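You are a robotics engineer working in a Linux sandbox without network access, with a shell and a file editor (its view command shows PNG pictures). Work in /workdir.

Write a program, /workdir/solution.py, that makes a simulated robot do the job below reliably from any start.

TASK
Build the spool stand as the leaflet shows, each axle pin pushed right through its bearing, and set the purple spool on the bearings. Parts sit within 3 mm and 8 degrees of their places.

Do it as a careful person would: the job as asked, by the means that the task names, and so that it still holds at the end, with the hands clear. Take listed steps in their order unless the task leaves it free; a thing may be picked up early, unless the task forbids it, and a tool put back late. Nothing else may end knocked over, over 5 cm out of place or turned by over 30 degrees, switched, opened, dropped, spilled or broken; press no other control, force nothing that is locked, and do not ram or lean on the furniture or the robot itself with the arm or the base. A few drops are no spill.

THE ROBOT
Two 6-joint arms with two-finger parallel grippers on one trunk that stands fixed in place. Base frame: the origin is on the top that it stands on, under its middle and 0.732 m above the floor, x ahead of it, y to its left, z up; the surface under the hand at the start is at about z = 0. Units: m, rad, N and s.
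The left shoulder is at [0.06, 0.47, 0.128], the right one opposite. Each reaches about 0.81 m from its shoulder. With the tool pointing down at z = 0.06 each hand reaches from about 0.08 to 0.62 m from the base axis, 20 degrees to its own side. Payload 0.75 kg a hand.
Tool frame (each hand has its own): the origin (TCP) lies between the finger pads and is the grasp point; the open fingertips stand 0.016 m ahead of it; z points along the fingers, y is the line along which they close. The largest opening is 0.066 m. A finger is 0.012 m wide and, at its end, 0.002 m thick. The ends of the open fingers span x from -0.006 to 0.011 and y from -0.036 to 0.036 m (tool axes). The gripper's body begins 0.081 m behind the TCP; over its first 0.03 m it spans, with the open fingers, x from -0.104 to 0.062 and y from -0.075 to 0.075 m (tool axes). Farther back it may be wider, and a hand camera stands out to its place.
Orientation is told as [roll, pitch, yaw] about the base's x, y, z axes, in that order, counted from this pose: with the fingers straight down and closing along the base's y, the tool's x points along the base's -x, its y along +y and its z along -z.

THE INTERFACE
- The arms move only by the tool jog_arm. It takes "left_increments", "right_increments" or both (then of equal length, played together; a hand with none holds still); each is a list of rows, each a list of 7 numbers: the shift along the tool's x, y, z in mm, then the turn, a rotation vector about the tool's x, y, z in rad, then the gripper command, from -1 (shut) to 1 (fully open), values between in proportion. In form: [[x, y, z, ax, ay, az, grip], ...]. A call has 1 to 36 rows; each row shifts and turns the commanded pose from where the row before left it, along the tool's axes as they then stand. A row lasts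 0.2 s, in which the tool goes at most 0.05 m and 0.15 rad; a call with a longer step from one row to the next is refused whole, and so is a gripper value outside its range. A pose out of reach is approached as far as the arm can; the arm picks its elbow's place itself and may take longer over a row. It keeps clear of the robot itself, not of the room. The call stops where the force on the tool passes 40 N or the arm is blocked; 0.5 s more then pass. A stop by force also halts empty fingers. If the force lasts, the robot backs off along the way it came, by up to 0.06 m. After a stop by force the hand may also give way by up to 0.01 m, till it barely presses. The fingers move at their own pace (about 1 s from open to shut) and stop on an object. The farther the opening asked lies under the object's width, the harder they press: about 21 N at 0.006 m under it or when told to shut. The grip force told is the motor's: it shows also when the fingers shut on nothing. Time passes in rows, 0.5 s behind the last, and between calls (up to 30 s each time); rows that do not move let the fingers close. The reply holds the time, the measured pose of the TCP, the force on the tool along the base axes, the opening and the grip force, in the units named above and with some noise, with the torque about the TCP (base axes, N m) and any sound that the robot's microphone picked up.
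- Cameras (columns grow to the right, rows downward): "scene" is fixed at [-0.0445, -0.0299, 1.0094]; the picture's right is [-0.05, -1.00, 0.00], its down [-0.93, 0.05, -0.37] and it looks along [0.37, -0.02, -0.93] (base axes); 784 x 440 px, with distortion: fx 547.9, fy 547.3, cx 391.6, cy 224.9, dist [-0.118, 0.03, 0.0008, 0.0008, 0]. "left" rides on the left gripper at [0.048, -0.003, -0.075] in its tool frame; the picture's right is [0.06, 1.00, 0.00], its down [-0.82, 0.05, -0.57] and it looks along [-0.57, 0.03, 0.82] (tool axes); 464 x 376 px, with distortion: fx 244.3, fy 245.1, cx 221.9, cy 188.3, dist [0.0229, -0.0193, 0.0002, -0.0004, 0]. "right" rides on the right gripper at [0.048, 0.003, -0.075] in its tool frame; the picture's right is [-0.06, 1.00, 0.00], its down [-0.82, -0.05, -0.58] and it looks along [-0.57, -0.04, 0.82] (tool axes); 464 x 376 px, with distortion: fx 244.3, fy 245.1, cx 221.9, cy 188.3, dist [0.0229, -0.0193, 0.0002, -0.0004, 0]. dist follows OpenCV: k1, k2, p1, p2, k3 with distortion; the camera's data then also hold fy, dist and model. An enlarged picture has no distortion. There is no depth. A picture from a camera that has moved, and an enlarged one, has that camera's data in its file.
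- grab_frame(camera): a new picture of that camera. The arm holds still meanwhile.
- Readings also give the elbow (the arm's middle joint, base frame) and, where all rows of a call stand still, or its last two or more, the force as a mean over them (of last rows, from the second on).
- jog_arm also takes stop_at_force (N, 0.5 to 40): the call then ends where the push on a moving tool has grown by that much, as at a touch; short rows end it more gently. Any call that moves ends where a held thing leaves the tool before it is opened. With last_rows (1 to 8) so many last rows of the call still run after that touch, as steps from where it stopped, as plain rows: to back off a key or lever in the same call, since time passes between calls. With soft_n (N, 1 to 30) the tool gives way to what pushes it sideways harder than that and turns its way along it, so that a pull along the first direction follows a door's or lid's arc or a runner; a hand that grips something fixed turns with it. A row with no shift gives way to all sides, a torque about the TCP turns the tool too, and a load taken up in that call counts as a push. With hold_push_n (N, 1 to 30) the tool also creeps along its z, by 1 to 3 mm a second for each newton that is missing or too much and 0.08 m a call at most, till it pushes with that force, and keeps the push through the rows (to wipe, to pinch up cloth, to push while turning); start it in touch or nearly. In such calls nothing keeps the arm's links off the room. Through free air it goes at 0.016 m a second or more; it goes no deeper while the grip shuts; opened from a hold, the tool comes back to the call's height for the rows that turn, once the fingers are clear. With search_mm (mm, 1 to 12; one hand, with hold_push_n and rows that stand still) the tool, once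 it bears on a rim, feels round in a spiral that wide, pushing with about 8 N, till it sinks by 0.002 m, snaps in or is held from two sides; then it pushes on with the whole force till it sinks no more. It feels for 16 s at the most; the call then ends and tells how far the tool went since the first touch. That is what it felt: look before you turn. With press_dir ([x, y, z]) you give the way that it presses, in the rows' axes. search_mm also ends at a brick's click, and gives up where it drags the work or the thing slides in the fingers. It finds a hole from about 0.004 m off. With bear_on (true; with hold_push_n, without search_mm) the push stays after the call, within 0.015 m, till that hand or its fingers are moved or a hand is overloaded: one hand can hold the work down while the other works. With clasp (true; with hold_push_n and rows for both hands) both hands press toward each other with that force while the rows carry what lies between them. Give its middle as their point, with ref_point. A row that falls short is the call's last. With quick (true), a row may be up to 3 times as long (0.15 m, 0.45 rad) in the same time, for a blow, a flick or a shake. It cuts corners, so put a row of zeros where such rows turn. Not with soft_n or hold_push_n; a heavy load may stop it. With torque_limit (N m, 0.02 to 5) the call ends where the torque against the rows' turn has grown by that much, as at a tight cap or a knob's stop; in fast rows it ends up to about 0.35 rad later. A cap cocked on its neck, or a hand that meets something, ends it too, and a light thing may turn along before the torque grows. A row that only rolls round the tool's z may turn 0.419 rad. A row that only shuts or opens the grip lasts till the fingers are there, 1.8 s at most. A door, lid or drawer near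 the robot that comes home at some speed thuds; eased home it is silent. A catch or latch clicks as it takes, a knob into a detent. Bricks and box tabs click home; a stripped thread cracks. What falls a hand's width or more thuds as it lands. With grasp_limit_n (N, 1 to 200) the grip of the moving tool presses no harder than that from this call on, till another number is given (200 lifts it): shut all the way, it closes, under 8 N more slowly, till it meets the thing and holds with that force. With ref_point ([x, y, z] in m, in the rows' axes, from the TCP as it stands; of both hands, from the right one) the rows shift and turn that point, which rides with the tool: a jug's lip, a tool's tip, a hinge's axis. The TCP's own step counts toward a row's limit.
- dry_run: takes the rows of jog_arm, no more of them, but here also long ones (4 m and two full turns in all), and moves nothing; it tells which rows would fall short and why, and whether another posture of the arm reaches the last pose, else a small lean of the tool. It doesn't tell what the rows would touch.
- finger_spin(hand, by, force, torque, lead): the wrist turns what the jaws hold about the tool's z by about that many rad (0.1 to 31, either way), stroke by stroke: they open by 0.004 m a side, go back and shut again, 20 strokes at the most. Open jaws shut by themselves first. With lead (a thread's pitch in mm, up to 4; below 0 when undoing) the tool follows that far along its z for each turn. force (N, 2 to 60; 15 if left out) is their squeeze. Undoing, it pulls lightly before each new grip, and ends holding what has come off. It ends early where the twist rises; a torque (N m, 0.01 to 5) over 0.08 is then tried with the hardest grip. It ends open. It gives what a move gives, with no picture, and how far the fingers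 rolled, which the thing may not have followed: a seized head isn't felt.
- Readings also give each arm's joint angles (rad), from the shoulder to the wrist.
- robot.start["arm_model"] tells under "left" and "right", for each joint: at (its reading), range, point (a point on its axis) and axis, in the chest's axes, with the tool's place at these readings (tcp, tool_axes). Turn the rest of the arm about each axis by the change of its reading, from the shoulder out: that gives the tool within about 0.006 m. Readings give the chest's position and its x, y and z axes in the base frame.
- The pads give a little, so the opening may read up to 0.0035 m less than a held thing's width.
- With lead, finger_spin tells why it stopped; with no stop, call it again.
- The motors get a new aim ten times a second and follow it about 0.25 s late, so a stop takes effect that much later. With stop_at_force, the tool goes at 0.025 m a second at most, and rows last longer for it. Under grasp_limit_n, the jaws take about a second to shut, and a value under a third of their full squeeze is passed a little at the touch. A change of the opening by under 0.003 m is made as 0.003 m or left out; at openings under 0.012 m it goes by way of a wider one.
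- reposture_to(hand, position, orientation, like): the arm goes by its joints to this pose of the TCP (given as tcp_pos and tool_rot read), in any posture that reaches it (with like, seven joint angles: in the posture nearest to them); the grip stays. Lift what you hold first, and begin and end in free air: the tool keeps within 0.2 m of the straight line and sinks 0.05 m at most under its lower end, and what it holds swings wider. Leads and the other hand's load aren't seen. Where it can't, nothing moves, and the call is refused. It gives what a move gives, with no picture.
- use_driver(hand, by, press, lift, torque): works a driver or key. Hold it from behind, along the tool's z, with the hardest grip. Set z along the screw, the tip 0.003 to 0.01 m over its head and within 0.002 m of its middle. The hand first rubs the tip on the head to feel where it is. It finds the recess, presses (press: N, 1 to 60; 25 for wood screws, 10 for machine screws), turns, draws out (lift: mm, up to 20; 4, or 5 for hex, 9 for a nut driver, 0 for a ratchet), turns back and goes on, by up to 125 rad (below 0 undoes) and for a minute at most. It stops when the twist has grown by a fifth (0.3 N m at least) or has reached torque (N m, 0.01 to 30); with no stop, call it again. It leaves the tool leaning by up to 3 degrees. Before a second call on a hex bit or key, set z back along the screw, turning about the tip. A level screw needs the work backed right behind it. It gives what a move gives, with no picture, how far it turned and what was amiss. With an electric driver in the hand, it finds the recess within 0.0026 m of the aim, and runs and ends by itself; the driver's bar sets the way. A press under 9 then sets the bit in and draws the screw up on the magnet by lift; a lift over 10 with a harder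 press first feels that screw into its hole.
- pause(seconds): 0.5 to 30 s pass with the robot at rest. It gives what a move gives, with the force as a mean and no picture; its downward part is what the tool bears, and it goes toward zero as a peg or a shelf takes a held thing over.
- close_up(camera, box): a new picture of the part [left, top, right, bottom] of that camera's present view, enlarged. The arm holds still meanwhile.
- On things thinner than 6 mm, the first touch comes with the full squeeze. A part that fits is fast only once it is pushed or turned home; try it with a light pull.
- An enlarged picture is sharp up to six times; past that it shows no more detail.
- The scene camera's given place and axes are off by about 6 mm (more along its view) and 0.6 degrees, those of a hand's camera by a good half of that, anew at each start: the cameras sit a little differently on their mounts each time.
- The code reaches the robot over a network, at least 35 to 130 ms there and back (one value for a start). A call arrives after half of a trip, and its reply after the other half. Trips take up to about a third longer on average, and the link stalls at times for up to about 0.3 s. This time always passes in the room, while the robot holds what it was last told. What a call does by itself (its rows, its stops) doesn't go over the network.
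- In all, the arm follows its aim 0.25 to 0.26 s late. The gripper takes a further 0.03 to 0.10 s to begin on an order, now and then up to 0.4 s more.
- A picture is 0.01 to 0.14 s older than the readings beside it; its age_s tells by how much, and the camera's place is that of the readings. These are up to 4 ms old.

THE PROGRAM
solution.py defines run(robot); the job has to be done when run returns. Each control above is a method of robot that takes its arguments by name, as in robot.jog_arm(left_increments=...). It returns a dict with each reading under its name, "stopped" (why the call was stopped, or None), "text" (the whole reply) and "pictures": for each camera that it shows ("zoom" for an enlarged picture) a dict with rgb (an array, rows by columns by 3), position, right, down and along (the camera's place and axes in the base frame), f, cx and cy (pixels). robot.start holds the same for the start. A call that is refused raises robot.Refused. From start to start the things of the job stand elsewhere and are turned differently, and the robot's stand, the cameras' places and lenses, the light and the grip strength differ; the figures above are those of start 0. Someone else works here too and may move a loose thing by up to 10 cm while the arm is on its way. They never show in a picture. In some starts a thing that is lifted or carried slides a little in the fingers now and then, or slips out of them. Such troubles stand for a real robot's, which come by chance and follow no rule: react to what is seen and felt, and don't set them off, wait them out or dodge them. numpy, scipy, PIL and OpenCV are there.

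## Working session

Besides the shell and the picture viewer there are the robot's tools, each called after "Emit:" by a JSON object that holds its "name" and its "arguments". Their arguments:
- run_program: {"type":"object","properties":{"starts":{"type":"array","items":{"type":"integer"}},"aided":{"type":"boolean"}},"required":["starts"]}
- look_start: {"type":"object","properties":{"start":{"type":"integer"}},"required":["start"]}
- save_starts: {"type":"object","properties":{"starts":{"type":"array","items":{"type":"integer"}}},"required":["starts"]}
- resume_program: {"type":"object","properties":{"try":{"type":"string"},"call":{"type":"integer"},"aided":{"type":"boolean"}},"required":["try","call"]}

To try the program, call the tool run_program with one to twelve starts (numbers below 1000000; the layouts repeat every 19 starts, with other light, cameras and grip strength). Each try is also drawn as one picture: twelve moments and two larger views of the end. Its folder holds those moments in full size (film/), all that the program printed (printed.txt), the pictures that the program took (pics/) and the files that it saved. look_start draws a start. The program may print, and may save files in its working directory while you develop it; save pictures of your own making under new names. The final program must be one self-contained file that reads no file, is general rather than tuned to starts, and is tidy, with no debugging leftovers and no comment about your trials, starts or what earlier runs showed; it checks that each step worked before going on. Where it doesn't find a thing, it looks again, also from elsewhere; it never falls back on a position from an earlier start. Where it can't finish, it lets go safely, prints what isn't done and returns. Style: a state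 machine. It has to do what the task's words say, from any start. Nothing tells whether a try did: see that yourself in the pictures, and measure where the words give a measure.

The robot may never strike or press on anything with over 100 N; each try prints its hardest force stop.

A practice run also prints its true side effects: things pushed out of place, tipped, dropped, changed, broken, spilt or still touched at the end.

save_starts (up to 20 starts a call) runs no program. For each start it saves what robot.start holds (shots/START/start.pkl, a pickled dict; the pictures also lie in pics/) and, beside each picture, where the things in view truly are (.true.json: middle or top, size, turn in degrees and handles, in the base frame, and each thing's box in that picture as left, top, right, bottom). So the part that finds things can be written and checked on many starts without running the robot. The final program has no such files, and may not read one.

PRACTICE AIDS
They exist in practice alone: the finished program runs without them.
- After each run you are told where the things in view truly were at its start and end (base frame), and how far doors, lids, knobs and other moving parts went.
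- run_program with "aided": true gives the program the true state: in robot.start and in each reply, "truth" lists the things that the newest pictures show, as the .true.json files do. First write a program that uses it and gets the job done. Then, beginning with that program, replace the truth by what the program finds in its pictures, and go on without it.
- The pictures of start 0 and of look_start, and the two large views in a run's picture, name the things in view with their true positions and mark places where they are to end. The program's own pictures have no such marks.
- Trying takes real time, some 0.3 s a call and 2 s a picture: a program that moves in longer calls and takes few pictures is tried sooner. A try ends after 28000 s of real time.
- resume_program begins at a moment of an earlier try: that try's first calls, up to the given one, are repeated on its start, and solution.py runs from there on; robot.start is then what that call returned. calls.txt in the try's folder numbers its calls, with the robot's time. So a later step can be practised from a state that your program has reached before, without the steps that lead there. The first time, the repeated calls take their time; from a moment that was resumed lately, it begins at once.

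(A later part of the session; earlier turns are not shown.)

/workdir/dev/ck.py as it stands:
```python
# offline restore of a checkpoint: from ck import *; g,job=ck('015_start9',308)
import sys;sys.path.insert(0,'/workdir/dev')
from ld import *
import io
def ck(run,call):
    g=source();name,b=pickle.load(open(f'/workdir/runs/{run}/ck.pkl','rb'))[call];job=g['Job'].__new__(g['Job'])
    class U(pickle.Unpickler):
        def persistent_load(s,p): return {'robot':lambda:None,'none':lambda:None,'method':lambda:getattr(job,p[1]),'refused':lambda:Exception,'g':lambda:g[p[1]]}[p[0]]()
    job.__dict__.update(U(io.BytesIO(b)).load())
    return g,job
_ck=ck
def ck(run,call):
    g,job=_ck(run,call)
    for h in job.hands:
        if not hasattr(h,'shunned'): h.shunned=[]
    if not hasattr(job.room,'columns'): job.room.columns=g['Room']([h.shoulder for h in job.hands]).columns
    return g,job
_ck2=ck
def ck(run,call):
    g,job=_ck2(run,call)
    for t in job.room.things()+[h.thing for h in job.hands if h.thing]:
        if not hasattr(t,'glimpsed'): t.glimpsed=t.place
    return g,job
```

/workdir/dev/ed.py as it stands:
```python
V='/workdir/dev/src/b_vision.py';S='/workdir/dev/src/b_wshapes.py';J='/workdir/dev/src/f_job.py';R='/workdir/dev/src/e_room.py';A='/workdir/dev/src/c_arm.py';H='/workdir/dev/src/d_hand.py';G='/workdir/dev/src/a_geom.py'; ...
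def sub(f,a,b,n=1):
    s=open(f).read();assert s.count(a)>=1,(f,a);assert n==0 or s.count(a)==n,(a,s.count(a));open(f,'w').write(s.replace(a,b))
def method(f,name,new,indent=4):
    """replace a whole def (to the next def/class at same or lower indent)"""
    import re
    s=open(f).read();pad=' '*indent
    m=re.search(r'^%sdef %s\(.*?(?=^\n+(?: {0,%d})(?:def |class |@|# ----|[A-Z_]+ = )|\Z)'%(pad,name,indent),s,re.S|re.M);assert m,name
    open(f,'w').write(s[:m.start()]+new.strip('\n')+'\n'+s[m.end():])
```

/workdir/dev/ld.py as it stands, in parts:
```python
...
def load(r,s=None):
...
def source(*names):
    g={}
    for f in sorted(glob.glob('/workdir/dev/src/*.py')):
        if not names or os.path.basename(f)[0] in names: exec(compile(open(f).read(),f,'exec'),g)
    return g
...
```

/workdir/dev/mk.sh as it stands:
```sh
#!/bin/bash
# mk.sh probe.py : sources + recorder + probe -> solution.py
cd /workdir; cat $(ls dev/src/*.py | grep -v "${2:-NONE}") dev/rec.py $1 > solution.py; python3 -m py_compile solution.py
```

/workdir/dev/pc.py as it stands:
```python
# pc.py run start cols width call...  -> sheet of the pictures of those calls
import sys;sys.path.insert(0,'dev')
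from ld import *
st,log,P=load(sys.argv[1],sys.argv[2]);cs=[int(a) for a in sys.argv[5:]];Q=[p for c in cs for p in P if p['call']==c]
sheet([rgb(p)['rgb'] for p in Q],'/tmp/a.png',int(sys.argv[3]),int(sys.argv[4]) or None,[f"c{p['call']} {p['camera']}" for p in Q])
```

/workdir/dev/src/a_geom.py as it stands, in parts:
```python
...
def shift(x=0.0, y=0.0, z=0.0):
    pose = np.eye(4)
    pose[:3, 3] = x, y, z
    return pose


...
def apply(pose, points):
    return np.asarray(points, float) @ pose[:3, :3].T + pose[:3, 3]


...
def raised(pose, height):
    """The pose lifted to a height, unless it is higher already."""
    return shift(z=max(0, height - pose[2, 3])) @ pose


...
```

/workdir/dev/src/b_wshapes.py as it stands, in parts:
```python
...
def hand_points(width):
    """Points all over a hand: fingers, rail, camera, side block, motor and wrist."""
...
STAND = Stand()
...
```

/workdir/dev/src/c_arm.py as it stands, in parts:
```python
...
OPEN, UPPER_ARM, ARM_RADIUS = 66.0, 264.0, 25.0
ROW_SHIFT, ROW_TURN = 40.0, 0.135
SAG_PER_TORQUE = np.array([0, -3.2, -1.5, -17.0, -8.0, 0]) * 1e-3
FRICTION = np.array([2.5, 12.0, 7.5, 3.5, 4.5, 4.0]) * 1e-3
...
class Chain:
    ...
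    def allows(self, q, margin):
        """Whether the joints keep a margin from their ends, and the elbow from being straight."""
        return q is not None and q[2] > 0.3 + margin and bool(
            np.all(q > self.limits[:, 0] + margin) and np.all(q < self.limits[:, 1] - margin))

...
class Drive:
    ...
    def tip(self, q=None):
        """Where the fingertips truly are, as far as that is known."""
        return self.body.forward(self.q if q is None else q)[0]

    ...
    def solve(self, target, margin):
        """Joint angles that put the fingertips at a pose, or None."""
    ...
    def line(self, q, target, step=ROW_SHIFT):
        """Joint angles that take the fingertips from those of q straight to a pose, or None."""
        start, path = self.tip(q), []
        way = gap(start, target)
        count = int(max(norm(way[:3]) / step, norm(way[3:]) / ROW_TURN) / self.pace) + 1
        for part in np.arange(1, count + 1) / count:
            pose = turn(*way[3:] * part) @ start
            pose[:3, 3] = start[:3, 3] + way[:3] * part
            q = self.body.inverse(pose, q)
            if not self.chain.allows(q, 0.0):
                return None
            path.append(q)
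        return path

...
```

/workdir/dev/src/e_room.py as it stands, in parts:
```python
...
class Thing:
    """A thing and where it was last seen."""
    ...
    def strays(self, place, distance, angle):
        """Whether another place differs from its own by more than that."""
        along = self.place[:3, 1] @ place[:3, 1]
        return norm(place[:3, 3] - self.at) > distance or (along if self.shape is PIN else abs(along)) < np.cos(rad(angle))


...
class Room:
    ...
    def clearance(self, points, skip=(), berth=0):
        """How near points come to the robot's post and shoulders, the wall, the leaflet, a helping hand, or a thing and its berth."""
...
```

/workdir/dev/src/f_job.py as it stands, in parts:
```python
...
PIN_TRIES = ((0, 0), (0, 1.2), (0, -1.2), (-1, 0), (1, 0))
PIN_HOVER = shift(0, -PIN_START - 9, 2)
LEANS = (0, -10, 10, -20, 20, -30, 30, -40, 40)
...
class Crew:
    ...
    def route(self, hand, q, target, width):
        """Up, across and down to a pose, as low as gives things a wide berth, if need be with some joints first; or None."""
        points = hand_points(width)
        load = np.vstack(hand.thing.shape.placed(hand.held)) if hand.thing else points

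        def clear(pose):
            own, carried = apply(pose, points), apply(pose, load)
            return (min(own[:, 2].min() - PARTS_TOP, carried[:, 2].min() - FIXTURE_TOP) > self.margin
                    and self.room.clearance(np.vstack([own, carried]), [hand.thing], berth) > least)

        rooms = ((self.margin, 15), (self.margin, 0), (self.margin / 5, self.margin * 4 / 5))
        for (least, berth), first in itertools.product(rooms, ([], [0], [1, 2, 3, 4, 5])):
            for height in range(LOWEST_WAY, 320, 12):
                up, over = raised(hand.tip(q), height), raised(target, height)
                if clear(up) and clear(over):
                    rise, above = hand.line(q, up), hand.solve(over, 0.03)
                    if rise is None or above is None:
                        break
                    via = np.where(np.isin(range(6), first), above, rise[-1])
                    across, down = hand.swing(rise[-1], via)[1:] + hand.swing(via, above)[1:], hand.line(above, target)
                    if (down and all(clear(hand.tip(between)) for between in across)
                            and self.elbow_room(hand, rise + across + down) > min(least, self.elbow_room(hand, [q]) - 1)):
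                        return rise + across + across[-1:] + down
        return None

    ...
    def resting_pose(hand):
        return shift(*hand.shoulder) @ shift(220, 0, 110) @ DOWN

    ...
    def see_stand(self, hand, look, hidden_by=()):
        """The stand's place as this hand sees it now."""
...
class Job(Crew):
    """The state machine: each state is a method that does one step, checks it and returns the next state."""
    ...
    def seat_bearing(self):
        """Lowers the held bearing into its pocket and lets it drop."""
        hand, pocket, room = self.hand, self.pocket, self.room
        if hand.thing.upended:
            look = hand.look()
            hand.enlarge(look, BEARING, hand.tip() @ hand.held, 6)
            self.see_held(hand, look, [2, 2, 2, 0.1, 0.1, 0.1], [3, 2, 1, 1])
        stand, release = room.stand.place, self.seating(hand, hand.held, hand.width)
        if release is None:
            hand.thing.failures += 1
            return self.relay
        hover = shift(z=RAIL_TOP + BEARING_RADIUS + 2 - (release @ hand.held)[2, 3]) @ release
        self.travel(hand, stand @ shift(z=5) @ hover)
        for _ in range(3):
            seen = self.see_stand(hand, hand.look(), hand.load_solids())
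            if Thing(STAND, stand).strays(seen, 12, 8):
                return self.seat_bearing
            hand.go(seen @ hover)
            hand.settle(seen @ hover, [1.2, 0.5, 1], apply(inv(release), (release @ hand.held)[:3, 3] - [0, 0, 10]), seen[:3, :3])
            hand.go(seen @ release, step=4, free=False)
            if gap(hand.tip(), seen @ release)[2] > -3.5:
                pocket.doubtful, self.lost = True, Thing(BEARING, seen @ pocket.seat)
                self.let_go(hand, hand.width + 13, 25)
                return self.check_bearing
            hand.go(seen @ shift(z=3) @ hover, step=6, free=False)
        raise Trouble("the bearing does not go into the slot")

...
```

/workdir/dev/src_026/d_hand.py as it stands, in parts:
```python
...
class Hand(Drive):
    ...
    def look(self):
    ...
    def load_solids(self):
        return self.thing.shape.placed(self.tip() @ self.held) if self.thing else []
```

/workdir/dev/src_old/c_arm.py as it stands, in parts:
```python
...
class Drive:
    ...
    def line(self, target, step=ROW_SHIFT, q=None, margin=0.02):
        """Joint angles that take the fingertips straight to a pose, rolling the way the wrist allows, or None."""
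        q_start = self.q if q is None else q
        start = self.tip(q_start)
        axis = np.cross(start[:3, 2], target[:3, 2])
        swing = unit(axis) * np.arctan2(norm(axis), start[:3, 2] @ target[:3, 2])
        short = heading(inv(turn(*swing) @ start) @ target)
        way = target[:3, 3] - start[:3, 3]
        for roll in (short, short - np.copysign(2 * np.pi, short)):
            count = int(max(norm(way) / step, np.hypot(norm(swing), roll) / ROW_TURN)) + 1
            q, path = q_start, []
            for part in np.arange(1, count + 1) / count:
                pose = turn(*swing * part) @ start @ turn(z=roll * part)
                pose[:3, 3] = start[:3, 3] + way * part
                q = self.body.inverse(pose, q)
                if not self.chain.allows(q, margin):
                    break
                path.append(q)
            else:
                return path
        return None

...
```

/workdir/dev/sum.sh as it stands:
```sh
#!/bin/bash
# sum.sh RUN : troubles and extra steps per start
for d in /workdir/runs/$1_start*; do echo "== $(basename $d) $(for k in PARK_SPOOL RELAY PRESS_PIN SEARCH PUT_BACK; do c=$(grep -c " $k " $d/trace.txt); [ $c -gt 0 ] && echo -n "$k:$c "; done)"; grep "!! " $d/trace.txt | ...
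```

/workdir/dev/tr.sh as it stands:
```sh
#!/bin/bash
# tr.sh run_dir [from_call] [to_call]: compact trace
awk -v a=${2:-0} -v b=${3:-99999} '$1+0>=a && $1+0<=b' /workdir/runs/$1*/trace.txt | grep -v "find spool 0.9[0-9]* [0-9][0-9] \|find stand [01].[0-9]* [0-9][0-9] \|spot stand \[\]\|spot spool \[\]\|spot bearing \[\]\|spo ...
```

Emit:
{"name": "run_program", "arguments": {"starts": [22,19,20,21,23,24,26,28,29,30,103,118]}}

```text
start 22: the program ran to its end; ended at 622 s after 388 calls; force stops 0; side effects: none; picture: runs/029_start22/film.png
truly, at the start (base frame, m): ball bearing middle [0.283, 0.315, 0.02], turned 0.0 degrees; axle pin middle [0.171, 0.315, 0.017], turned -90.0 degrees; ball bearing middle [0.283, 0.267, 0.02], turned 0.0 degrees; axle pin middle [0.171, 0.263, 0.017], turned -90.0 degrees; ball bearing middle [0.283, 0.219, 0.02], turned 0.0 degrees; axle pin middle [0.171, 0.211, 0.017], turned -90.0 degrees; ball bearing middle [0.283, 0.171, 0.02], turned 0.0 degrees; axle pin middle [0.171, 0.159, 0.017], turned -90.0 degrees; small filament spool middle [0.227, -0.233, 0.079], turned 8.0 degrees; stand base middle [0.215, 0.025, 0.022], turned -90.0 degrees; stand kit board middle [0.225, 0.025, 0.009], turned -90.0 degrees; spool stand leaflet middle [0.489, 0.025, 0.133], turned -90.0 degrees
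truly, at the end (base frame, m): ball bearing middle [0.181, 0.038, 0.026], turned 2.0 degrees; axle pin middle [0.181, 0.045, 0.026], turned -178.0 degrees; ball bearing middle [0.254, 0.04, 0.026], turned -173.0 degrees; axle pin middle [0.254, 0.047, 0.026], turned -179.0 degrees; ball bearing middle [0.183, -0.009, 0.026], turned 2.0 degrees; axle pin middle [0.183, -0.016, 0.026], turned 2.0 degrees; small filament spool middle [0.218, 0.015, 0.098], turned 92.0 degrees
Trouble in seat_bearing: the bearing does not go into the slot
The stand is built and the spool is on it.
calls 388

start 19: the program ran to its end; ended at 4 s after 2 calls; force stops 0; side effects: none; picture: runs/029_start19/film.png
truly, at the start (base frame, m): ball bearing middle [0.384, 0.315, 0.02], turned 0.0 degrees; axle pin middle [0.271, 0.315, 0.017], turned -90.0 degrees; ball bearing middle [0.384, 0.267, 0.02], turned 0.0 degrees; axle pin middle [0.271, 0.263, 0.017], turned -90.0 degrees; ball bearing middle [0.384, 0.219, 0.02], turned 0.0 degrees; axle pin middle [0.271, 0.211, 0.017], turned -90.0 degrees; ball bearing middle [0.384, 0.171, 0.02], turned 0.0 degrees; axle pin middle [0.271, 0.159, 0.017], turned -90.0 degrees; small filament spool middle [0.372, -0.214, 0.079], turned 7.0 degrees; stand base middle [0.315, 0.025, 0.022], turned -90.0 degrees; stand kit board middle [0.325, 0.025, 0.009], turned -90.0 degrees; spool stand leaflet middle [0.591, -0.045, 0.133], turned -90.0 degrees
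truly, at the end (base frame, m): ball bearing middle [0.384, 0.315, 0.02], turned 0.0 degrees; axle pin middle [0.271, 0.315, 0.017], turned -90.0 degrees; ball bearing middle [0.384, 0.267, 0.02], turned 0.0 degrees; axle pin middle [0.271, 0.263, 0.017], turned -90.0 degrees; ball bearing middle [0.384, 0.219, 0.02], turned 0.0 degrees; axle pin middle [0.271, 0.211, 0.017], turned -90.0 degrees; ball bearing middle [0.384, 0.171, 0.02], turned 0.0 degrees; axle pin middle [0.271, 0.159, 0.017], turned -90.0 degrees; small filament spool middle [0.372, -0.214, 0.079], turned 7.0 degrees; stand base middle [0.315, 0.025, 0.022], turned -90.0 degrees; stand kit board middle [0.325, 0.025, 0.009], turned -90.0 degrees; spool stand leaflet middle [0.591, -0.045, 0.133], turned -90.0 degrees
Trouble in survey: no clear way for the right hand
Trouble in survey: no clear way for the right hand
Trouble in survey: no clear way for the right hand
Trouble in survey: no clear way for the right hand
Trouble in survey: no clear way for the right hand
Trouble in survey: no clear way for the right hand
Trouble in survey: no clear way for the right hand
The right hand stays where it is: no clear way for the right hand
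Not done: 4 bearing(s), 4 pin(s), 1 spool not in place.
calls 2

start 20: the program ran to its end; ended at 582 s after 370 calls; force stops 0; side effects: none; picture: runs/029_start20/film.png
truly, at the start (base frame, m): ball bearing middle [0.283, 0.315, 0.02], turned 0.0 degrees; axle pin middle [0.171, 0.315, 0.017], turned -90.0 degrees; ball bearing middle [0.283, 0.267, 0.02], turned 0.0 degrees; axle pin middle [0.171, 0.263, 0.017], turned -90.0 degrees; ball bearing middle [0.283, 0.219, 0.02], turned 0.0 degrees; axle pin middle [0.171, 0.211, 0.017], turned -90.0 degrees; ball bearing middle [0.283, 0.171, 0.02], turned 0.0 degrees; axle pin middle [0.171, 0.159, 0.017], turned -90.0 degrees; small filament spool middle [0.272, -0.284, 0.079], turned -26.0 degrees; stand base middle [0.215, 0.025, 0.022], turned -90.0 degrees; stand kit board middle [0.225, 0.025, 0.009], turned -90.0 degrees; spool stand leaflet middle [0.49, -0.013, 0.133], turned -89.0 degrees
truly, at the end (base frame, m): ball bearing middle [0.253, 0.05, 0.026], turned 0.0 degrees; axle pin middle [0.181, 0.058, 0.026], turned 180.0 degrees; ball bearing middle [0.18, 0.004, 0.026], turned 0.0 degrees; axle pin middle [0.253, 0.057, 0.026], turned 180.0 degrees; axle pin middle [0.18, -0.003, 0.026], turned 0.0 degrees; ball bearing middle [0.181, 0.051, 0.026], turned 0.0 degrees; small filament spool middle [0.217, 0.026, 0.098], turned -90.0 degrees
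The stand is built and the spool is on it.
calls 370

start 21: the program ran to its end; ended at 683 s after 409 calls; force stops 0; side effects: none; picture: runs/029_start21/film.png
truly, at the start (base frame, m): ball bearing middle [0.334, 0.265, 0.02], turned 0.0 degrees; axle pin middle [0.221, 0.265, 0.017], turned -90.0 degrees; ball bearing middle [0.334, 0.217, 0.02], turned 0.0 degrees; axle pin middle [0.221, 0.213, 0.017], turned -90.0 degrees; ball bearing middle [0.334, 0.169, 0.02], turned 0.0 degrees; axle pin middle [0.221, 0.161, 0.017], turned -90.0 degrees; ball bearing middle [0.334, 0.121, 0.02], turned 0.0 degrees; axle pin middle [0.221, 0.109, 0.017], turned -90.0 degrees; small filament spool middle [0.286, -0.176, 0.079], turned 127.0 degrees; stand base middle [0.265, -0.025, 0.022], turned -90.0 degrees; spool stand leaflet middle [0.539, -0.011, 0.133], turned -90.0 degrees; stand kit board middle [0.275, -0.025, 0.009], turned -90.0 degrees
truly, at the end (base frame, m): ball bearing middle [0.231, -0.003, 0.026], turned -1.0 degrees; axle pin middle [0.231, 0.004, 0.026], turned -180.0 degrees; ball bearing middle [0.304, -0.003, 0.026], turned -178.0 degrees; axle pin middle [0.304, 0.004, 0.026], turned 180.0 degrees; ball bearing middle [0.231, -0.05, 0.026], turned 1.0 degrees; axle pin middle [0.231, -0.057, 0.026], turned 0.0 degrees; ball bearing middle [0.304, -0.05, 0.026], turned -178.0 degrees; axle pin middle [0.304, -0.056, 0.026], turned 0.0 degrees; small filament spool middle [0.268, -0.026, 0.098], turned 90.0 degrees
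The stand is built and the spool is on it.
calls 409

start 23: the program ran to its end; ended at 663 s after 405 calls; force stops 0; side effects: none; picture: runs/029_start23/film.png
truly, at the start (base frame, m): ball bearing middle [0.284, 0.265, 0.02], turned 0.0 degrees; axle pin middle [0.171, 0.265, 0.017], turned -90.0 degrees; ball bearing middle [0.284, 0.217, 0.02], turned 0.0 degrees; axle pin middle [0.171, 0.213, 0.017], turned -90.0 degrees; ball bearing middle [0.284, 0.169, 0.02], turned 0.0 degrees; axle pin middle [0.171, 0.161, 0.017], turned -90.0 degrees; ball bearing middle [0.284, 0.121, 0.02], turned 0.0 degrees; axle pin middle [0.171, 0.109, 0.017], turned -90.0 degrees; small filament spool middle [0.226, -0.191, 0.079], turned -97.0 degrees; spool stand leaflet middle [0.495, 0.014, 0.133], turned -89.0 degrees; stand base middle [0.215, -0.025, 0.022], turned -90.0 degrees; stand kit board middle [0.225, -0.025, 0.009], turned -90.0 degrees
truly, at the end (base frame, m): ball bearing middle [0.183, -0.004, 0.026], turned -2.0 degrees; axle pin middle [0.183, 0.003, 0.026], turned 178.0 degrees; ball bearing middle [0.256, -0.006, 0.026], turned -2.0 degrees; axle pin middle [0.256, 0.001, 0.026], turned 178.0 degrees; ball bearing middle [0.182, -0.05, 0.026], turned 178.0 degrees; axle pin middle [0.182, -0.057, 0.026], turned -1.0 degrees; small filament spool middle [0.218, -0.028, 0.098], turned -92.0 degrees
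Trouble in set_spool: the right hand stopped: stopped in row 5 (right hand): the held thing left the tool; the commanded pose is now the measured one
The stand is built and the spool is on it.
calls 405

start 24: the program ran to its end; ended at 639 s after 389 calls; force stops 0; side effects: none; picture: runs/029_start24/film.png
truly, at the start (base frame, m): ball bearing middle [0.383, 0.265, 0.02], turned 0.0 degrees; axle pin middle [0.271, 0.265, 0.017], turned -90.0 degrees; ball bearing middle [0.383, 0.217, 0.02], turned 0.0 degrees; axle pin middle [0.271, 0.213, 0.017], turned -90.0 degrees; ball bearing middle [0.383, 0.169, 0.02], turned 0.0 degrees; axle pin middle [0.271, 0.161, 0.017], turned -90.0 degrees; ball bearing middle [0.384, 0.121, 0.02], turned 0.0 degrees; axle pin middle [0.271, 0.109, 0.017], turned -90.0 degrees; small filament spool middle [0.348, -0.339, 0.079], turned 66.0 degrees; stand base middle [0.315, -0.025, 0.022], turned -90.0 degrees; stand kit board middle [0.325, -0.025, 0.009], turned -90.0 degrees; spool stand leaflet middle [0.595, 0.07, 0.133], turned -89.0 degrees
truly, at the end (base frame, m): ball bearing middle [0.28, -0.049, 0.026], turned 179.0 degrees; axle pin middle [0.28, 0.005, 0.026], turned 180.0 degrees; axle pin middle [0.353, 0.004, 0.026], turned 180.0 degrees; ball bearing middle [0.28, -0.002, 0.026], turned -1.0 degrees; axle pin middle [0.28, -0.056, 0.026], turned 0.0 degrees; ball bearing middle [0.353, -0.003, 0.026], turned 180.0 degrees; axle pin middle [0.352, -0.056, 0.026], turned 0.0 degrees; small filament spool middle [0.316, -0.026, 0.098], turned 90.0 degrees
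The stand is built and the spool is on it.
calls 389

start 26: the program ran to its end; ended at 617 s after 432 calls; force stops 0; side effects: none; picture: runs/029_start26/film.png
truly, at the start (base frame, m): ball bearing middle [0.384, 0.315, 0.02], turned 0.0 degrees; axle pin middle [0.271, 0.315, 0.017], turned -90.0 degrees; ball bearing middle [0.384, 0.267, 0.02], turned 0.0 degrees; axle pin middle [0.271, 0.263, 0.017], turned -90.0 degrees; ball bearing middle [0.384, 0.219, 0.02], turned 0.0 degrees; axle pin middle [0.271, 0.211, 0.017], turned -90.0 degrees; ball bearing middle [0.384, 0.171, 0.02], turned 0.0 degrees; axle pin middle [0.271, 0.159, 0.017], turned -90.0 degrees; small filament spool middle [0.428, -0.22, 0.079], turned 0.0 degrees; stand base middle [0.315, 0.025, 0.022], turned -90.0 degrees; stand kit board middle [0.325, 0.025, 0.009], turned -90.0 degrees; spool stand leaflet middle [0.595, 0.012, 0.133], turned -92.0 degrees
truly, at the end (base frame, m): ball bearing middle [0.356, 0.048, 0.026], turned -1.0 degrees; axle pin middle [0.283, 0.056, 0.026], turned 179.0 degrees; axle pin middle [0.356, 0.055, 0.026], turned 179.0 degrees; axle pin middle [0.283, -0.004, 0.026], turned 0.0 degrees; ball bearing middle [0.283, 0.049, 0.026], turned 0.0 degrees; axle pin middle [0.355, -0.005, 0.026], turned -1.0 degrees; small filament spool middle [0.319, 0.026, 0.098], turned 89.0 degrees
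The stand is built and the spool is on it.
calls 432

start 28: the program ran to its end; ended at 653 s after 391 calls; force stops 0; side effects: none; picture: runs/029_start28/film.png
truly, at the start (base frame, m): ball bearing middle [0.334, 0.265, 0.02], turned 0.0 degrees; axle pin middle [0.221, 0.265, 0.017], turned -90.0 degrees; ball bearing middle [0.334, 0.217, 0.02], turned 0.0 degrees; axle pin middle [0.221, 0.213, 0.017], turned -90.0 degrees; ball bearing middle [0.334, 0.169, 0.02], turned 0.0 degrees; axle pin middle [0.221, 0.161, 0.017], turned -90.0 degrees; ball bearing middle [0.334, 0.121, 0.02], turned 0.0 degrees; axle pin middle [0.221, 0.109, 0.017], turned -90.0 degrees; small filament spool middle [0.289, -0.156, 0.079], turned 85.0 degrees; stand base middle [0.265, -0.025, 0.022], turned -90.0 degrees; spool stand leaflet middle [0.542, -0.017, 0.133], turned -91.0 degrees; stand kit board middle [0.275, -0.025, 0.009], turned -90.0 degrees
truly, at the end (base frame, m): ball bearing middle [0.233, -0.001, 0.026], turned 180.0 degrees; axle pin middle [0.233, 0.006, 0.026], turned 178.0 degrees; ball bearing middle [0.305, -0.002, 0.026], turned -1.0 degrees; axle pin middle [0.305, 0.004, 0.026], turned 179.0 degrees; ball bearing middle [0.231, -0.047, 0.026], turned -1.0 degrees; axle pin middle [0.231, -0.054, 0.026], turned -1.0 degrees; axle pin middle [0.304, -0.056, 0.026], turned -2.0 degrees; small filament spool middle [0.268, -0.026, 0.098], turned 89.0 degrees
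The stand is built and the spool is on it.
calls 391

start 29: the program ran to its end; ended at 675 s after 410 calls; force stops 0; side effects: none; picture: runs/029_start29/film.png
truly, at the start (base frame, m): ball bearing middle [0.333, 0.315, 0.02], turned 0.0 degrees; axle pin middle [0.221, 0.315, 0.017], turned -90.0 degrees; ball bearing middle [0.333, 0.267, 0.02], turned 0.0 degrees; axle pin middle [0.221, 0.263, 0.017], turned -90.0 degrees; ball bearing middle [0.333, 0.219, 0.02], turned 0.0 degrees; axle pin middle [0.221, 0.211, 0.017], turned -90.0 degrees; ball bearing middle [0.333, 0.171, 0.02], turned 0.0 degrees; axle pin middle [0.221, 0.159, 0.017], turned -90.0 degrees; small filament spool middle [0.274, -0.1, 0.079], turned 104.0 degrees; stand base middle [0.265, 0.025, 0.022], turned -90.0 degrees; stand kit board middle [0.275, 0.025, 0.009], turned -90.0 degrees; spool stand leaflet middle [0.543, 0.042, 0.133], turned -92.0 degrees
truly, at the end (base frame, m): axle pin middle [0.235, 0.057, 0.026], turned -178.0 degrees; ball bearing middle [0.235, 0.05, 0.026], turned 2.0 degrees; axle pin middle [0.307, 0.059, 0.026], turned -179.0 degrees; ball bearing middle [0.308, 0.052, 0.026], turned 1.0 degrees; axle pin middle [0.237, -0.004, 0.026], turned 2.0 degrees; axle pin middle [0.309, -0.002, 0.026], turned 3.0 degrees; small filament spool middle [0.272, 0.027, 0.098], turned 91.0 degrees
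The stand is built and the spool is on it.
calls 410

start 30: the program ran to its end; ended at 661 s after 400 calls; force stops 0; side effects: none; picture: runs/029_start30/film.png
truly, at the start (base frame, m): ball bearing middle [0.433, 0.265, 0.02], turned 0.0 degrees; axle pin middle [0.321, 0.265, 0.017], turned -90.0 degrees; ball bearing middle [0.433, 0.217, 0.02], turned 0.0 degrees; axle pin middle [0.321, 0.213, 0.017], turned -90.0 degrees; ball bearing middle [0.433, 0.169, 0.02], turned 0.0 degrees; axle pin middle [0.321, 0.161, 0.017], turned -90.0 degrees; ball bearing middle [0.434, 0.121, 0.02], turned 0.0 degrees; axle pin middle [0.321, 0.109, 0.017], turned -90.0 degrees; small filament spool middle [0.477, -0.122, 0.079], turned 174.0 degrees; stand base middle [0.365, -0.025, 0.022], turned -90.0 degrees; stand kit board middle [0.375, -0.025, 0.009], turned -90.0 degrees; spool stand leaflet middle [0.637, -0.024, 0.133], turned -90.0 degrees
truly, at the end (base frame, m): axle pin middle [0.332, 0.012, 0.026], turned 179.0 degrees; ball bearing middle [0.332, 0.005, 0.026], turned -1.0 degrees; axle pin middle [0.405, 0.011, 0.026], turned 179.0 degrees; ball bearing middle [0.405, 0.004, 0.026], turned 180.0 degrees; axle pin middle [0.331, -0.049, 0.026], turned -1.0 degrees; axle pin middle [0.404, -0.049, 0.026], turned -1.0 degrees; small filament spool middle [0.368, -0.02, 0.098], turned -91.0 degrees
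The stand is built and the spool is on it.
calls 400

start 103: the program ran to its end; ended at 4 s after 2 calls; force stops 0; side effects: none; picture: runs/029_start103/film.png
truly, at the start (base frame, m): ball bearing middle [0.283, 0.265, 0.02], turned 0.0 degrees; axle pin middle [0.171, 0.265, 0.017], turned -90.0 degrees; ball bearing middle [0.283, 0.217, 0.02], turned 0.0 degrees; axle pin middle [0.171, 0.213, 0.017], turned -90.0 degrees; ball bearing middle [0.283, 0.169, 0.02], turned 0.0 degrees; axle pin middle [0.171, 0.161, 0.017], turned -90.0 degrees; ball bearing middle [0.284, 0.121, 0.02], turned 0.0 degrees; axle pin middle [0.171, 0.109, 0.017], turned -90.0 degrees; small filament spool middle [0.23, -0.191, 0.079], turned 61.0 degrees; stand base middle [0.215, -0.025, 0.022], turned -90.0 degrees; stand kit board middle [0.225, -0.025, 0.009], turned -90.0 degrees; spool stand leaflet middle [0.491, 0.017, 0.133], turned -89.0 degrees
truly, at the end (base frame, m): axle pin middle [0.171, 0.265, 0.017], turned -90.0 degrees; ball bearing middle [0.283, 0.217, 0.02], turned 0.0 degrees; axle pin middle [0.171, 0.213, 0.017], turned -90.0 degrees; ball bearing middle [0.283, 0.169, 0.02], turned 0.0 degrees; axle pin middle [0.171, 0.161, 0.017], turned -90.0 degrees; ball bearing middle [0.284, 0.121, 0.02], turned 0.0 degrees; axle pin middle [0.171, 0.109, 0.017], turned -90.0 degrees; small filament spool middle [0.23, -0.191, 0.079], turned 61.0 degrees; stand base middle [0.215, -0.025, 0.022], turned -90.0 degrees; stand kit board middle [0.225, -0.025, 0.009], turned -90.0 degrees; spool stand leaflet middle [0.491, 0.017, 0.133], turned -89.0 degrees
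Trouble in survey: no clear way for the right hand
Trouble in survey: no clear way for the right hand
Trouble in survey: no clear way for the right hand
Trouble in survey: no clear way for the right hand
Trouble in survey: no clear way for the right hand
Trouble in survey: no clear way for the right hand
Trouble in survey: no clear way for the right hand
The right hand stays where it is: no clear way for the right hand
Not done: 4 bearing(s), 4 pin(s), 1 spool not in place.
calls 2

start 118: the program ran to its end; ended at 642 s after 374 calls; force stops 0; side effects: none; picture: runs/029_start118/film.png
truly, at the start (base frame, m): ball bearing middle [0.284, 0.265, 0.02], turned 0.0 degrees; axle pin middle [0.171, 0.265, 0.017], turned -90.0 degrees; ball bearing middle [0.284, 0.217, 0.02], turned 0.0 degrees; axle pin middle [0.171, 0.213, 0.017], turned -90.0 degrees; ball bearing middle [0.284, 0.169, 0.02], turned 0.0 degrees; axle pin middle [0.171, 0.161, 0.017], turned -90.0 degrees; ball bearing middle [0.284, 0.121, 0.02], turned 0.0 degrees; axle pin middle [0.171, 0.109, 0.017], turned -90.0 degrees; small filament spool middle [0.226, -0.191, 0.079], turned -97.0 degrees; stand base middle [0.215, -0.025, 0.022], turned -90.0 degrees; stand kit board middle [0.225, -0.025, 0.009], turned -90.0 degrees; spool stand leaflet middle [0.495, 0.014, 0.133], turned -89.0 degrees
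truly, at the end (base frame, m): ball bearing middle [0.181, 0.0, 0.026], turned 3.0 degrees; axle pin middle [0.181, 0.006, 0.026], turned -179.0 degrees; ball bearing middle [0.254, 0.0, 0.026], turned 1.0 degrees; axle pin middle [0.254, 0.007, 0.026], turned -179.0 degrees; ball bearing middle [0.181, -0.047, 0.026], turned 180.0 degrees; axle pin middle [0.182, -0.054, 0.026], turned 1.0 degrees; axle pin middle [0.254, -0.053, 0.026], turned 1.0 degrees; small filament spool middle [0.218, -0.025, 0.098], turned -89.0 degrees
Trouble in grasp: the left hand stopped: stopped in row 5 (left hand): the held thing left the tool; the commanded pose is now the measured one
The stand is built and the spool is on it.
calls 374
```

```bash
cd /workdir; dev/sum.sh 029 | grep -v "no clear"; cat > /tmp/t.py <<'X'
import sys,time;sys.path.insert(0,'/workdir/dev')
from ck import *
for run in('029_start19','029_start103'):
    g,job=ck(run,2);globals().update(g);hand=job.hands[1];print(hand.q,hand.tip()[:3,3])
    t=job.resting_pose(hand);pts=hand_points(66)
    for h in range(55,260,24):
        over=raised(t,h);up=raised(hand.tip(),h)
        print(h,'clear over',round(job.room.clearance(apply(over,pts)),1),'up',round(job.room.clearance(apply(up,pts)),1),hand.line(hand.q,up) is not None,hand.solve(over,.03) is not None)
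X
export OMP_NUM_THREADS=1; python3 /tmp/t.py; python3 - <<'X'
import pickle,glob,numpy as np
o=[]
for f in glob.glob('/workdir/shots/*/start.pkl'):
    s=pickle.load(open(f,'rb'));o.append([f.split('/')[-2],s['right_tcp_pos'],s['right_joint angles'][3],s['left_tcp_pos'],s['left_joint angles'][3]])
o.sort(key=lambda r:r[2])
for r in o[:8]: print(r)
print(min(r[1][2] for r in o),min(r[3][2] for r in o),min(r[4] for r in o))
X
```

```text
== 029_start103 
== 029_start118 PARK_SPOOL:1 RELAY:2 SEARCH:4 
74   !! Trouble('the left hand stopped: stopped in row 5 (left hand): the held thing left the tool; the commanded pose is now the measured one')
== 029_start19 
== 029_start20 RELAY:2 SEARCH:3 
== 029_start21 PARK_SPOOL:1 RELAY:2 PRESS_PIN:1 SEARCH:2 
== 029_start22 RELAY:2 SEARCH:2 
115   !! Trouble('the bearing does not go into the slot')
== 029_start23 PARK_SPOOL:1 RELAY:2 SEARCH:3 
365   !! Trouble('the right hand stopped: stopped in row 5 (right hand): the held thing left the tool; the commanded pose is now the measured one')
== 029_start24 RELAY:2 SEARCH:3 
== 029_start26 RELAY:2 SEARCH:4 
== 029_start28 PARK_SPOOL:1 RELAY:2 PRESS_PIN:1 SEARCH:2 
== 029_start29 PARK_SPOOL:1 RELAY:2 SEARCH:3 
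== 029_start30 PARK_SPOOL:1 RELAY:2 SEARCH:3 
[0.98 0.84 0.27 0.   2.05 0.98] [350.34 -31.27 203.93]
55 clear over 88.9 up 54.5 False True
79 clear over 88.9 up 54.5 False True
103 clear over 88.9 up 54.5 False True
127 clear over 88.9 up 54.5 False True
151 clear over 88.9 up 54.5 False True
175 clear over 88.9 up 54.5 False True
199 clear over 88.9 up 54.5 False True
223 clear over 88.9 up 73.6 False True
247 clear over 98.0 up 97.6 False True
[1.12 0.83 0.29 0.   2.04 1.12] [287.42   5.4  202.91]
55 clear over 88.9 up 53.5 False True
79 clear over 88.9 up 53.5 False True
103 clear over 88.9 up 53.5 False True
127 clear over 88.9 up 53.5 False True
151 clear over 88.9 up 53.5 False True
175 clear over 88.9 up 53.5 False True
199 clear over 88.9 up 53.5 False True
223 clear over 88.9 up 73.6 False True
247 clear over 98.0 up 97.6 False True
['114', [0.3529, -0.0302, 0.2195], 0.264, [0.3696, 0.3317, 0.2432], 1.592]
['103', [0.29, 0.0056, 0.2189], 0.281, [0.4446, 0.3569, 0.2215], 1.401]
['115', [0.2906, 0.0036, 0.2201], 0.349, [0.3488, 0.4512, 0.2912], 1.585]
['4', [0.3531, -0.0344, 0.2197], 0.394, [0.3591, 0.3354, 0.2518], 1.602]
['118', [0.2888, -0.0296, 0.265], 0.414, [0.2881, 0.3042, 0.3511], 1.342]
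['107', [0.2896, -0.0242, 0.2604], 0.419, [0.3865, 0.2964, 0.2638], 1.389]
['105', [0.2902, -0.0006, 0.2199], 0.44, [0.2943, 0.2982, 0.2986], 1.552]
['8', [0.3523, -0.0373, 0.2193], 0.461, [0.3348, 0.3512, 0.2993], 1.518]
0.2038 0.2215 1.278
```

```bash
cd /workdir; n=$(grep "!! " runs/029_start22/trace.txt | head -1 | cut -d' ' -f1); dev/tr.sh 029_start22 $((n-24)) $((n+14)); grep "fingers\|agreed" runs/029_start22/trace.txt;  echo; n=$(grep "!! " runs/029_start23/trace.txt | head -1 | cut -d' ' -f1); dev/tr.sh 029_start23 $((n-10)) $((n+24))
```

```text
91 shows_seated_bearing True [0.01 1 ]
92 LOCATE left t 
95 spot bearing [(285, 315, 20, 0)]
95 find bearing 0.73 110 at [284.6 315.6 19.9 1.1 -5.4 -0.4] moved [0.1 0.5 -0.1 1.1 -5.4 -0.4]
95 GRASP left t 
97 settle True [0.5 -0.3 -0 0 0 -0 ] q [0.6 -0.05 2.32 -0.03 0.89 0.56]
98 grip 0 -> 6.5
99 go [-0.1 -1.1 -0.8 0.1 0.1 0.1] w 6.5 [-3.6 1.9 -2.8]
99 SEAT_BEARING left t 146.2
101 find stand 0.97 334 at [214.7 19.6 8.7 0.1 -0 1 ] moved [0.1 0.3 -0.3 0.1 -0 0 ]
103 settle True [-0.1 0.1 -0.9 0.3 0.4 0.2] q [1.3 0.38 1.59 -0.04 1.17 1.29]
104 go [-0.2 2.2 -10.1 0.8 0.1 0.1] w 6.5 [1.3 -4.5 9.6]
105 go [-0.1 -0.3 0.5 0.3 0.1 0.1] w 6.5 [-0.3 -2.3 0 ]
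106 find stand 0.96 335 at [214.9 18.1 8.9 0.1 0.1 1.1] moved [0.2 -1.4 -0.1 0.1 0.1 0.1]
108 settle True [-0 0.3 -0.8 0.3 0.1 -0.3] q [1.3 0.39 1.58 -0.03 1.18 1.29]
109 go [-0.6 2.9 -10.5 1.1 0.3 -0 ] w 6.5 [-0.7 3.3 10.4]
110 go [0.4 0.6 2.4 0 0 0.1] w 6.5 [-0.4 -3.6 -0.9]
111 find stand 0.97 329 at [215.4 17.4 8.7 0 0 1.1] moved [0.4 -0.7 -0.3 0 0 0 ]
113 settle True [-0.5 0 0.9 -0.3 0.1 0.3] q [1.3 0.4 1.57 -0.03 1.19 1.28]
114 go [-1.3 2.7 -10.2 0.9 0.2 -0.1] w 6.5 [2.1 -7.9 13.2]
115 go [1.2 0.4 -0.5 0.4 0.1 -0.1] w 6.5 [-1.3 5.2 -2.7]
115 !! Trouble('the bearing does not go into the slot')
115 RECOVER left t 166.8
116 grip 0 -> 6.5
117 go [0.2 0.5 0.4 0.1 -0.1 0 ] w 6.5 [1.6 -5.5 0.5]
118 SEAT_BEARING left t 
123 find stand 0.99 337 at [215.6 16.1 9 0.1 0 1.1] moved [0.2 -1.3 0 0.1 0 0 ]
125 settle True [0.4 -0.1 -0.1 -0.5 -0.1 -0.1] q [1.3 0.41 1.56 -0.03 1.2 1.29]
126 go [-0.6 1.5 0.9 -0 -0 0 ] w 6.5 [2.6 -12.8 0.1]
127 grip 20 -> 19.5
128 CHECK_BEARING left t 181.6
129 find stand 0.99 429 at [216 14.2 8.5 -0 0.1 1.4] moved [0.3 -1.8 -0.5 -0 0.1 0.3]
14    fingers True [-0.1 -0.9 -0.8 -0.1 -0.4 -0.3]
24    fingers True [-0.6  3.  -4.8  0.3 -0.4  0.2]
24   agreed left [-0. -3. -4. 31. -5. 25.] [213.9  23.3   9.    0.    0.   -0.4]
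24   agreed right [-10.  -1.  -4.   2.  34. -28.] [213.7  24.5   9.    0.    0.   -0.8]

357 find spool 0.99 181 at [251.1 -256.4 77.6 -1.1 -0.1 0.9] moved [-0.2 -0.9 -1.4 -1.1 -0.1 0.9]
357 GRASP right t 
359 settle True [-0.7 -0.9 1.2 -0.2 -0 0.1] q [0.81 -0.19 2.11 0.04 1.23 0.86]
360 grip 0 -> 49.7
361 go [0.5 -0.4 1.9 0.1 -0.3 -0 ] w 49.7 [-1.1 -0.6 -4 ]
361 WATCH_STAND right t 594.2
362 find spool 0.99 213 at [250.3 -256.6 100.9 -0.6 0.3 0.7] moved [0.3 -0.4 1.9 -0.4 0 -0.1]
364 find stand 0.95 339 at [219.9 -26.4 9.4 0.4 -0.2 -1.1] moved [1.2 -0 0.4 0.4 -0.2 0.2]
364 SET_SPOOL right t 
365 !! Trouble('the right hand stopped: stopped in row 5 (right hand): the held thing left the tool; the commanded pose is now the measured one')
365 RECOVER right t 601.9
366 grip 0 -> 0.0
367 grip 14 -> 14.0
370 SURVEY right t 611.9
374 LOCATE right t 
376 find spool 0.88 163 at [254.4 -265.8 79.6 3.5 -0.6 -10 ] moved [-0 3.4 0.6 3.6 -0.3 -0 ]
376 GRASP right t 
378 settle True [-0.1 -0.4 -0.4 0.1 -0.1 -0 ] q [0.78 -0.21 2.12 0.03 1.25 1.02]
379 grip 0 -> 50.4
380 go [0.5 0.7 0.5 0.4 -0.3 -0 ] w 50.4 [-0.3 0.1 -4.7]
380 WATCH_STAND right t 628.8
381 find spool 0.98 215 at [254.9 -264.8 102 2.8 0.1 -10.2] moved [0.7 2.1 1 3.2 0 -0.2]
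383 find stand 0.96 356 at [219.1 -26.1 9.9 0.4 -0 -1.2] moved [-0.7 1.1 0.9 0.4 -0 -0 ]
383 SET_SPOOL right t 
387 find spool 0.91 579 at [215.5 -30.3 125.5 -1.9 -0 -0.9] moved [-2 -3.8 -5.6 -2.2 -0 0.1]
387 find stand 0.99 852 at [219.8 -26.4 9.5 0.4 -0.1 -1 ] moved [0.5 0.6 0.5 0.4 -0.1 0.1]
387 spool offset [-3.94 -6.09 26.52]
```

```bash
cd /workdir; cat > dev/t_seat.py <<'X'
import sys,glob,re,numpy as np
for d in sorted(sum([glob.glob(f'/workdir/runs/{r}_start*') for r in sys.argv[1:]],[])):
    st=None;o=[]
    for l in open(d+'/trace.txt'):
        w=l.split()
        if len(w)>1 and w[1].isupper() and w[1].isalpha() or (len(w)>1 and '_' in w[1] and w[1].isupper()): st=w[1];first=True
        nums=lambda s:[float(x) for x in re.findall(r'-?\d+\.?\d*',s)]
        if st=='SEAT_BEARING' and len(w)>1:
            if w[1]=='settle': s=nums(l.split('[')[1]);first=True
            if w[1]=='go' and first: v=nums(l.split('[')[1]);first=False;o.append(f'{s[1]:+.1f}>{v[1]:+.1f}'+('X' if v[2]<-3.5 else ''))
        if st=='CHECK_BEARING' and 'find stand' in l and o: o[-1]+=f"({nums(l.split('moved')[1])[1]:+.1f})"
    print(d.split('/')[-1],' '.join(o))
X
python3 dev/t_seat.py 027 029; python3 dev/pc.py 29 22 3 620 101 106 123
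```

```text
027_start0 +0.0>+0.4(-0.3) +0.3>-0.3(+0.3) +0.4>+0.8(+0.0) -0.1>-0.4(+0.3)
027_start12 -0.6>+0.0(+0.5) -0.3>-0.0(+0.4) +0.5>-0.1(+0.3) +0.4>-0.5(+0.5)
027_start15 -0.1>+0.5(-3.5) -0.3>+0.2(+0.2) -0.2>+0.6(-0.2) +0.2>+1.0(-0.9)
027_start16 -0.4>+0.1X -0.7>-0.9(+1.3) +0.5>+2.3X +0.0>-1.2(+0.8) +0.4>+0.4(+0.0) -0.6>-0.8(+0.7)
027_start18 +0.2>-0.4(+0.4) -0.3>-0.2(+0.4) +0.3>-0.7(+0.6) -0.4>-0.7(+0.8)
027_start22 
027_start25 +0.2>-0.3(+1.1) -0.2>-0.1(+0.4) +0.1>+0.4(-0.3) -0.0>-0.9(+0.5)
027_start27 +0.2>-0.9(+0.9) +0.3>-0.9(+0.9) -0.2>-1.0(+0.7) -0.4>-1.2(+0.9)
029_start103 
029_start118 -0.3>-1.0(+0.7) +0.4>+1.7X +0.1>-0.2(-0.1) +0.4>+0.9(-0.4) -0.4>+0.5(-0.2)
029_start19 
029_start20 +0.5>+0.2(+0.1) +0.1>-0.2(+0.3) -0.2>-0.1(+0.5) -0.5>+0.0(-0.1)
029_start21 -0.1>-0.9(-0.1) +0.4>-1.8(+1.0) +0.1>-0.2(-0.3) +0.2>+0.7(-0.7)
029_start22 -0.4>+0.4(+0.2) -0.1>+2.6X +0.4>+4.2X +0.3>-0.0(-0.1) +0.1>-1.5(+0.8) +0.1>+2.2X +0.3>+2.9X +0.0>+2.7X -0.1>+1.5(-1.8)
029_start23 -0.3>-0.7(+0.1) -0.0>+0.2(-0.5) +0.3>+1.5X +0.4>-0.9(+0.5) -0.0>+2.8X -0.3>-0.5(-0.2)
029_start24 +0.0>+0.4(-0.9) +0.1>+1.6X -0.2>-0.6(+0.1) +0.2>-0.6(+0.3) +0.4>+2.8X +0.2>-0.8(+0.5)
029_start26 +0.1>-0.7(+0.2) +0.4>-2.0(+1.2) -0.1>+0.5(-0.9) +0.3>-0.2(-0.2)
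029_start28 +0.3>-0.1(-0.2) -0.1>-1.3(+0.8) +0.1>-1.1(+0.8) -0.0>-1.3(+0.9)
029_start29 +0.0>+0.1(+0.0) -0.6>-0.9(+0.5) +0.1>-0.1(-0.1) -0.0>+0.3(-0.8)
029_start30 +0.2>+0.9(-0.7) -0.1>-0.3(+1.9) +0.4>-0.2(+0.6) +0.1>-0.6(+0.5)
```

View /tmp/a.png

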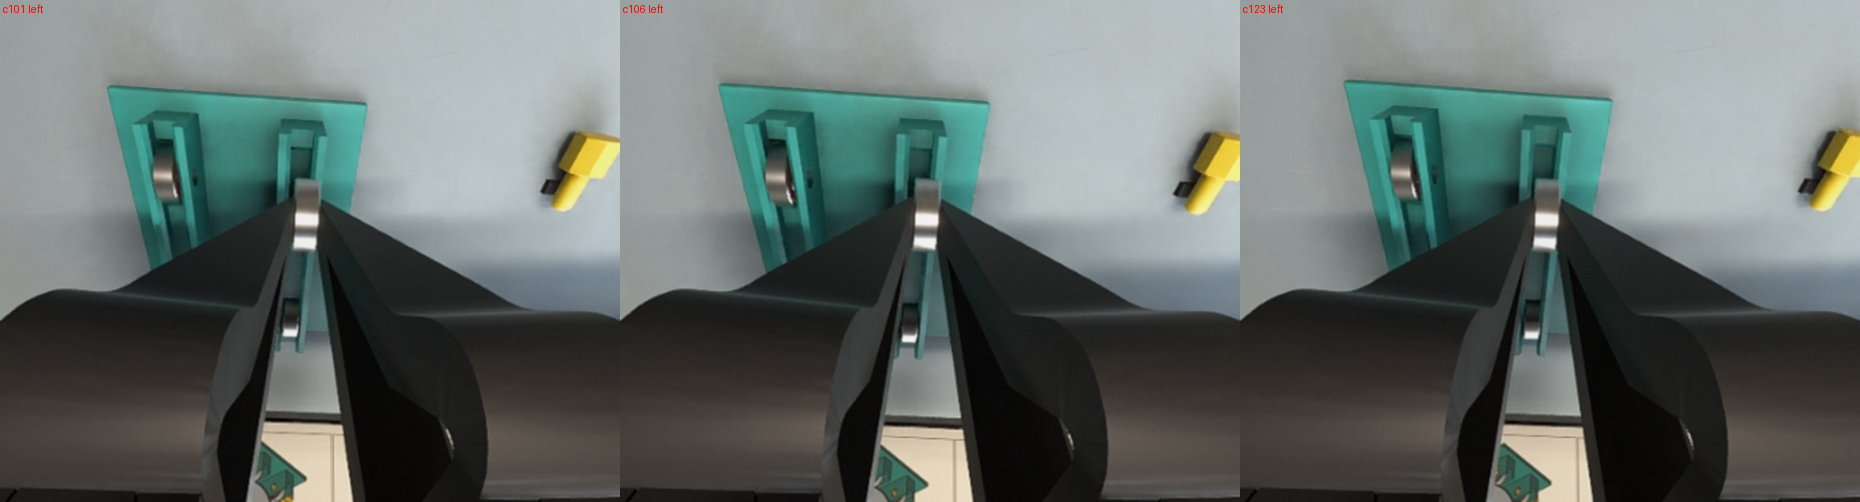

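```bash
cd /workdir; cat > /tmp/e.py <<'X'
import sys;sys.path.insert(0,'/workdir/dev')
from ed import *
sub(A,'''        start, path = self.tip(q), []
''','''        start, path, margin = self.tip(q), [], min(0, q[2] - STRAIGHTEST - 0.05)
''')
sub(A,'self.chain.allows(q, 0.0)','self.chain.allows(q, margin)')
sub(A,'q[2] > 0.3 + margin','q[2] > STRAIGHTEST + margin')
sub(A,'ROW_SHIFT, ROW_TURN = 40.0, 0.135\n','ROW_SHIFT, ROW_TURN, STRAIGHTEST = 40.0, 0.135, 0.3\n')
sub(J,'''        rooms = ((self.margin, 15), (self.margin, 0), (self.margin / 5, self.margin * 4 / 5))
''','''        tight = min(self.margin / 5, self.room.clearance(apply(raised(hand.tip(q), 320), points)) - 1)
        rooms = ((self.margin, 15), (self.margin, 0), (tight, self.margin - tight))
''')
sub(J,'''        for _ in range(3):
            seen = self.see_stand(hand, hand.look(), hand.load_solids())
            if Thing(STAND, stand).strays(seen, 12, 8):
                return self.seat_bearing
''','''        for aside in BEARING_TRIES:
            seen = self.see_stand(hand, hand.look(), hand.load_solids()) @ shift(y=aside)
            if Thing(STAND, stand).strays(seen, 12, 8):
                return self.seat_bearing
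''')
sub(J,'PIN_HOVER = ','BEARING_TRIES = (0, 0, 0.9, -0.9, 0)\nPIN_HOVER = ')
X
python3 /tmp/e.py; cat > /tmp/t.py <<'X'
import sys,time;sys.path.insert(0,'/workdir/dev')
from ck import *
import types
g=source();globals().update({k:v for k,v in g.items() if k[0]!='_'})
for f in sorted(glob.glob('/workdir/shots/*/start.pkl')):
    r=types.SimpleNamespace(start=pickle.load(open(f,'rb')),Refused=Exception);job=Job(r);o=[]
    for h in job.hands:
        p=job.route(h,h.q,job.resting_pose(h),66);o.append(p and (len(p),round(min(h.tip(q)[2,3] for q in p))))
    print(f.split('/')[-2],o,end='; ')
for run in('029_start19','029_start103'):
    g,job=ck(run,2);h=job.hands[1];print(len(job.route(h,h.q,job.resting_pose(h),66)))
X
export OMP_NUM_THREADS=1; python3 /tmp/t.py; dev/mk.sh dev/dbg.py
```

```text
0 [(10, 238), (8, 189)]; 1 [(8, 238), (8, 189)]; 10 [(6, 238), (8, 189)]; 100 [(12, 238), (19, 204)]; 101 [(9, 238), (19, 227)]; 102 [(10, 207), (18, 204)]; 103 [(10, 206), (21, 203)]; 104 [(8, 238), (20, 205)]; 105 [(9, 238), (20, 204)]; 106 [(12, 238), (18, 238)]; 107 [(10, 238), (19, 238)]; 108 [(11, 238), (17, 204)]; 109 [(10, 238), (18, 238)]; 11 [(12, 206), (17, 205)]; 110 [(9, 238), (17, 205)]; 111 [(8, 238), (19, 204)]; 112 [(7, 232), (8, 188)]; 113 [(8, 238), (8, 189)]; 114 [(9, 227), (19, 204)]; 115 [(7, 238), (21, 204)]; 116 [(8, 238), (20, 204)]; 117 [(8, 238), (8, 189)]; 118 [(10, 238), (19, 238)]; 119 [(12, 206), (17, 205)]; 12 [(12, 206), (20, 205)]; 13 [(14, 238), (18, 204)]; 14 [(9, 238), (19, 232)]; 15 [(10, 231), (20, 204)]; 16 [(11, 238), (18, 204)]; 17 [(8, 238), (8, 188)]; 18 [(9, 238), (20, 204)]; 2 [(10, 235), (18, 204)]; 3 [(7, 238), (20, 205)]; 4 [(9, 236), (19, 204)]; 5 [(13, 238), (18, 205)]; 6 [(11, 238), (20, 204)]; 7 [(10, 238), (20, 204)]; 8 [(8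, 238), (19, 203)]; 9 [(11, 207), (18, 205)]; 19
21
```

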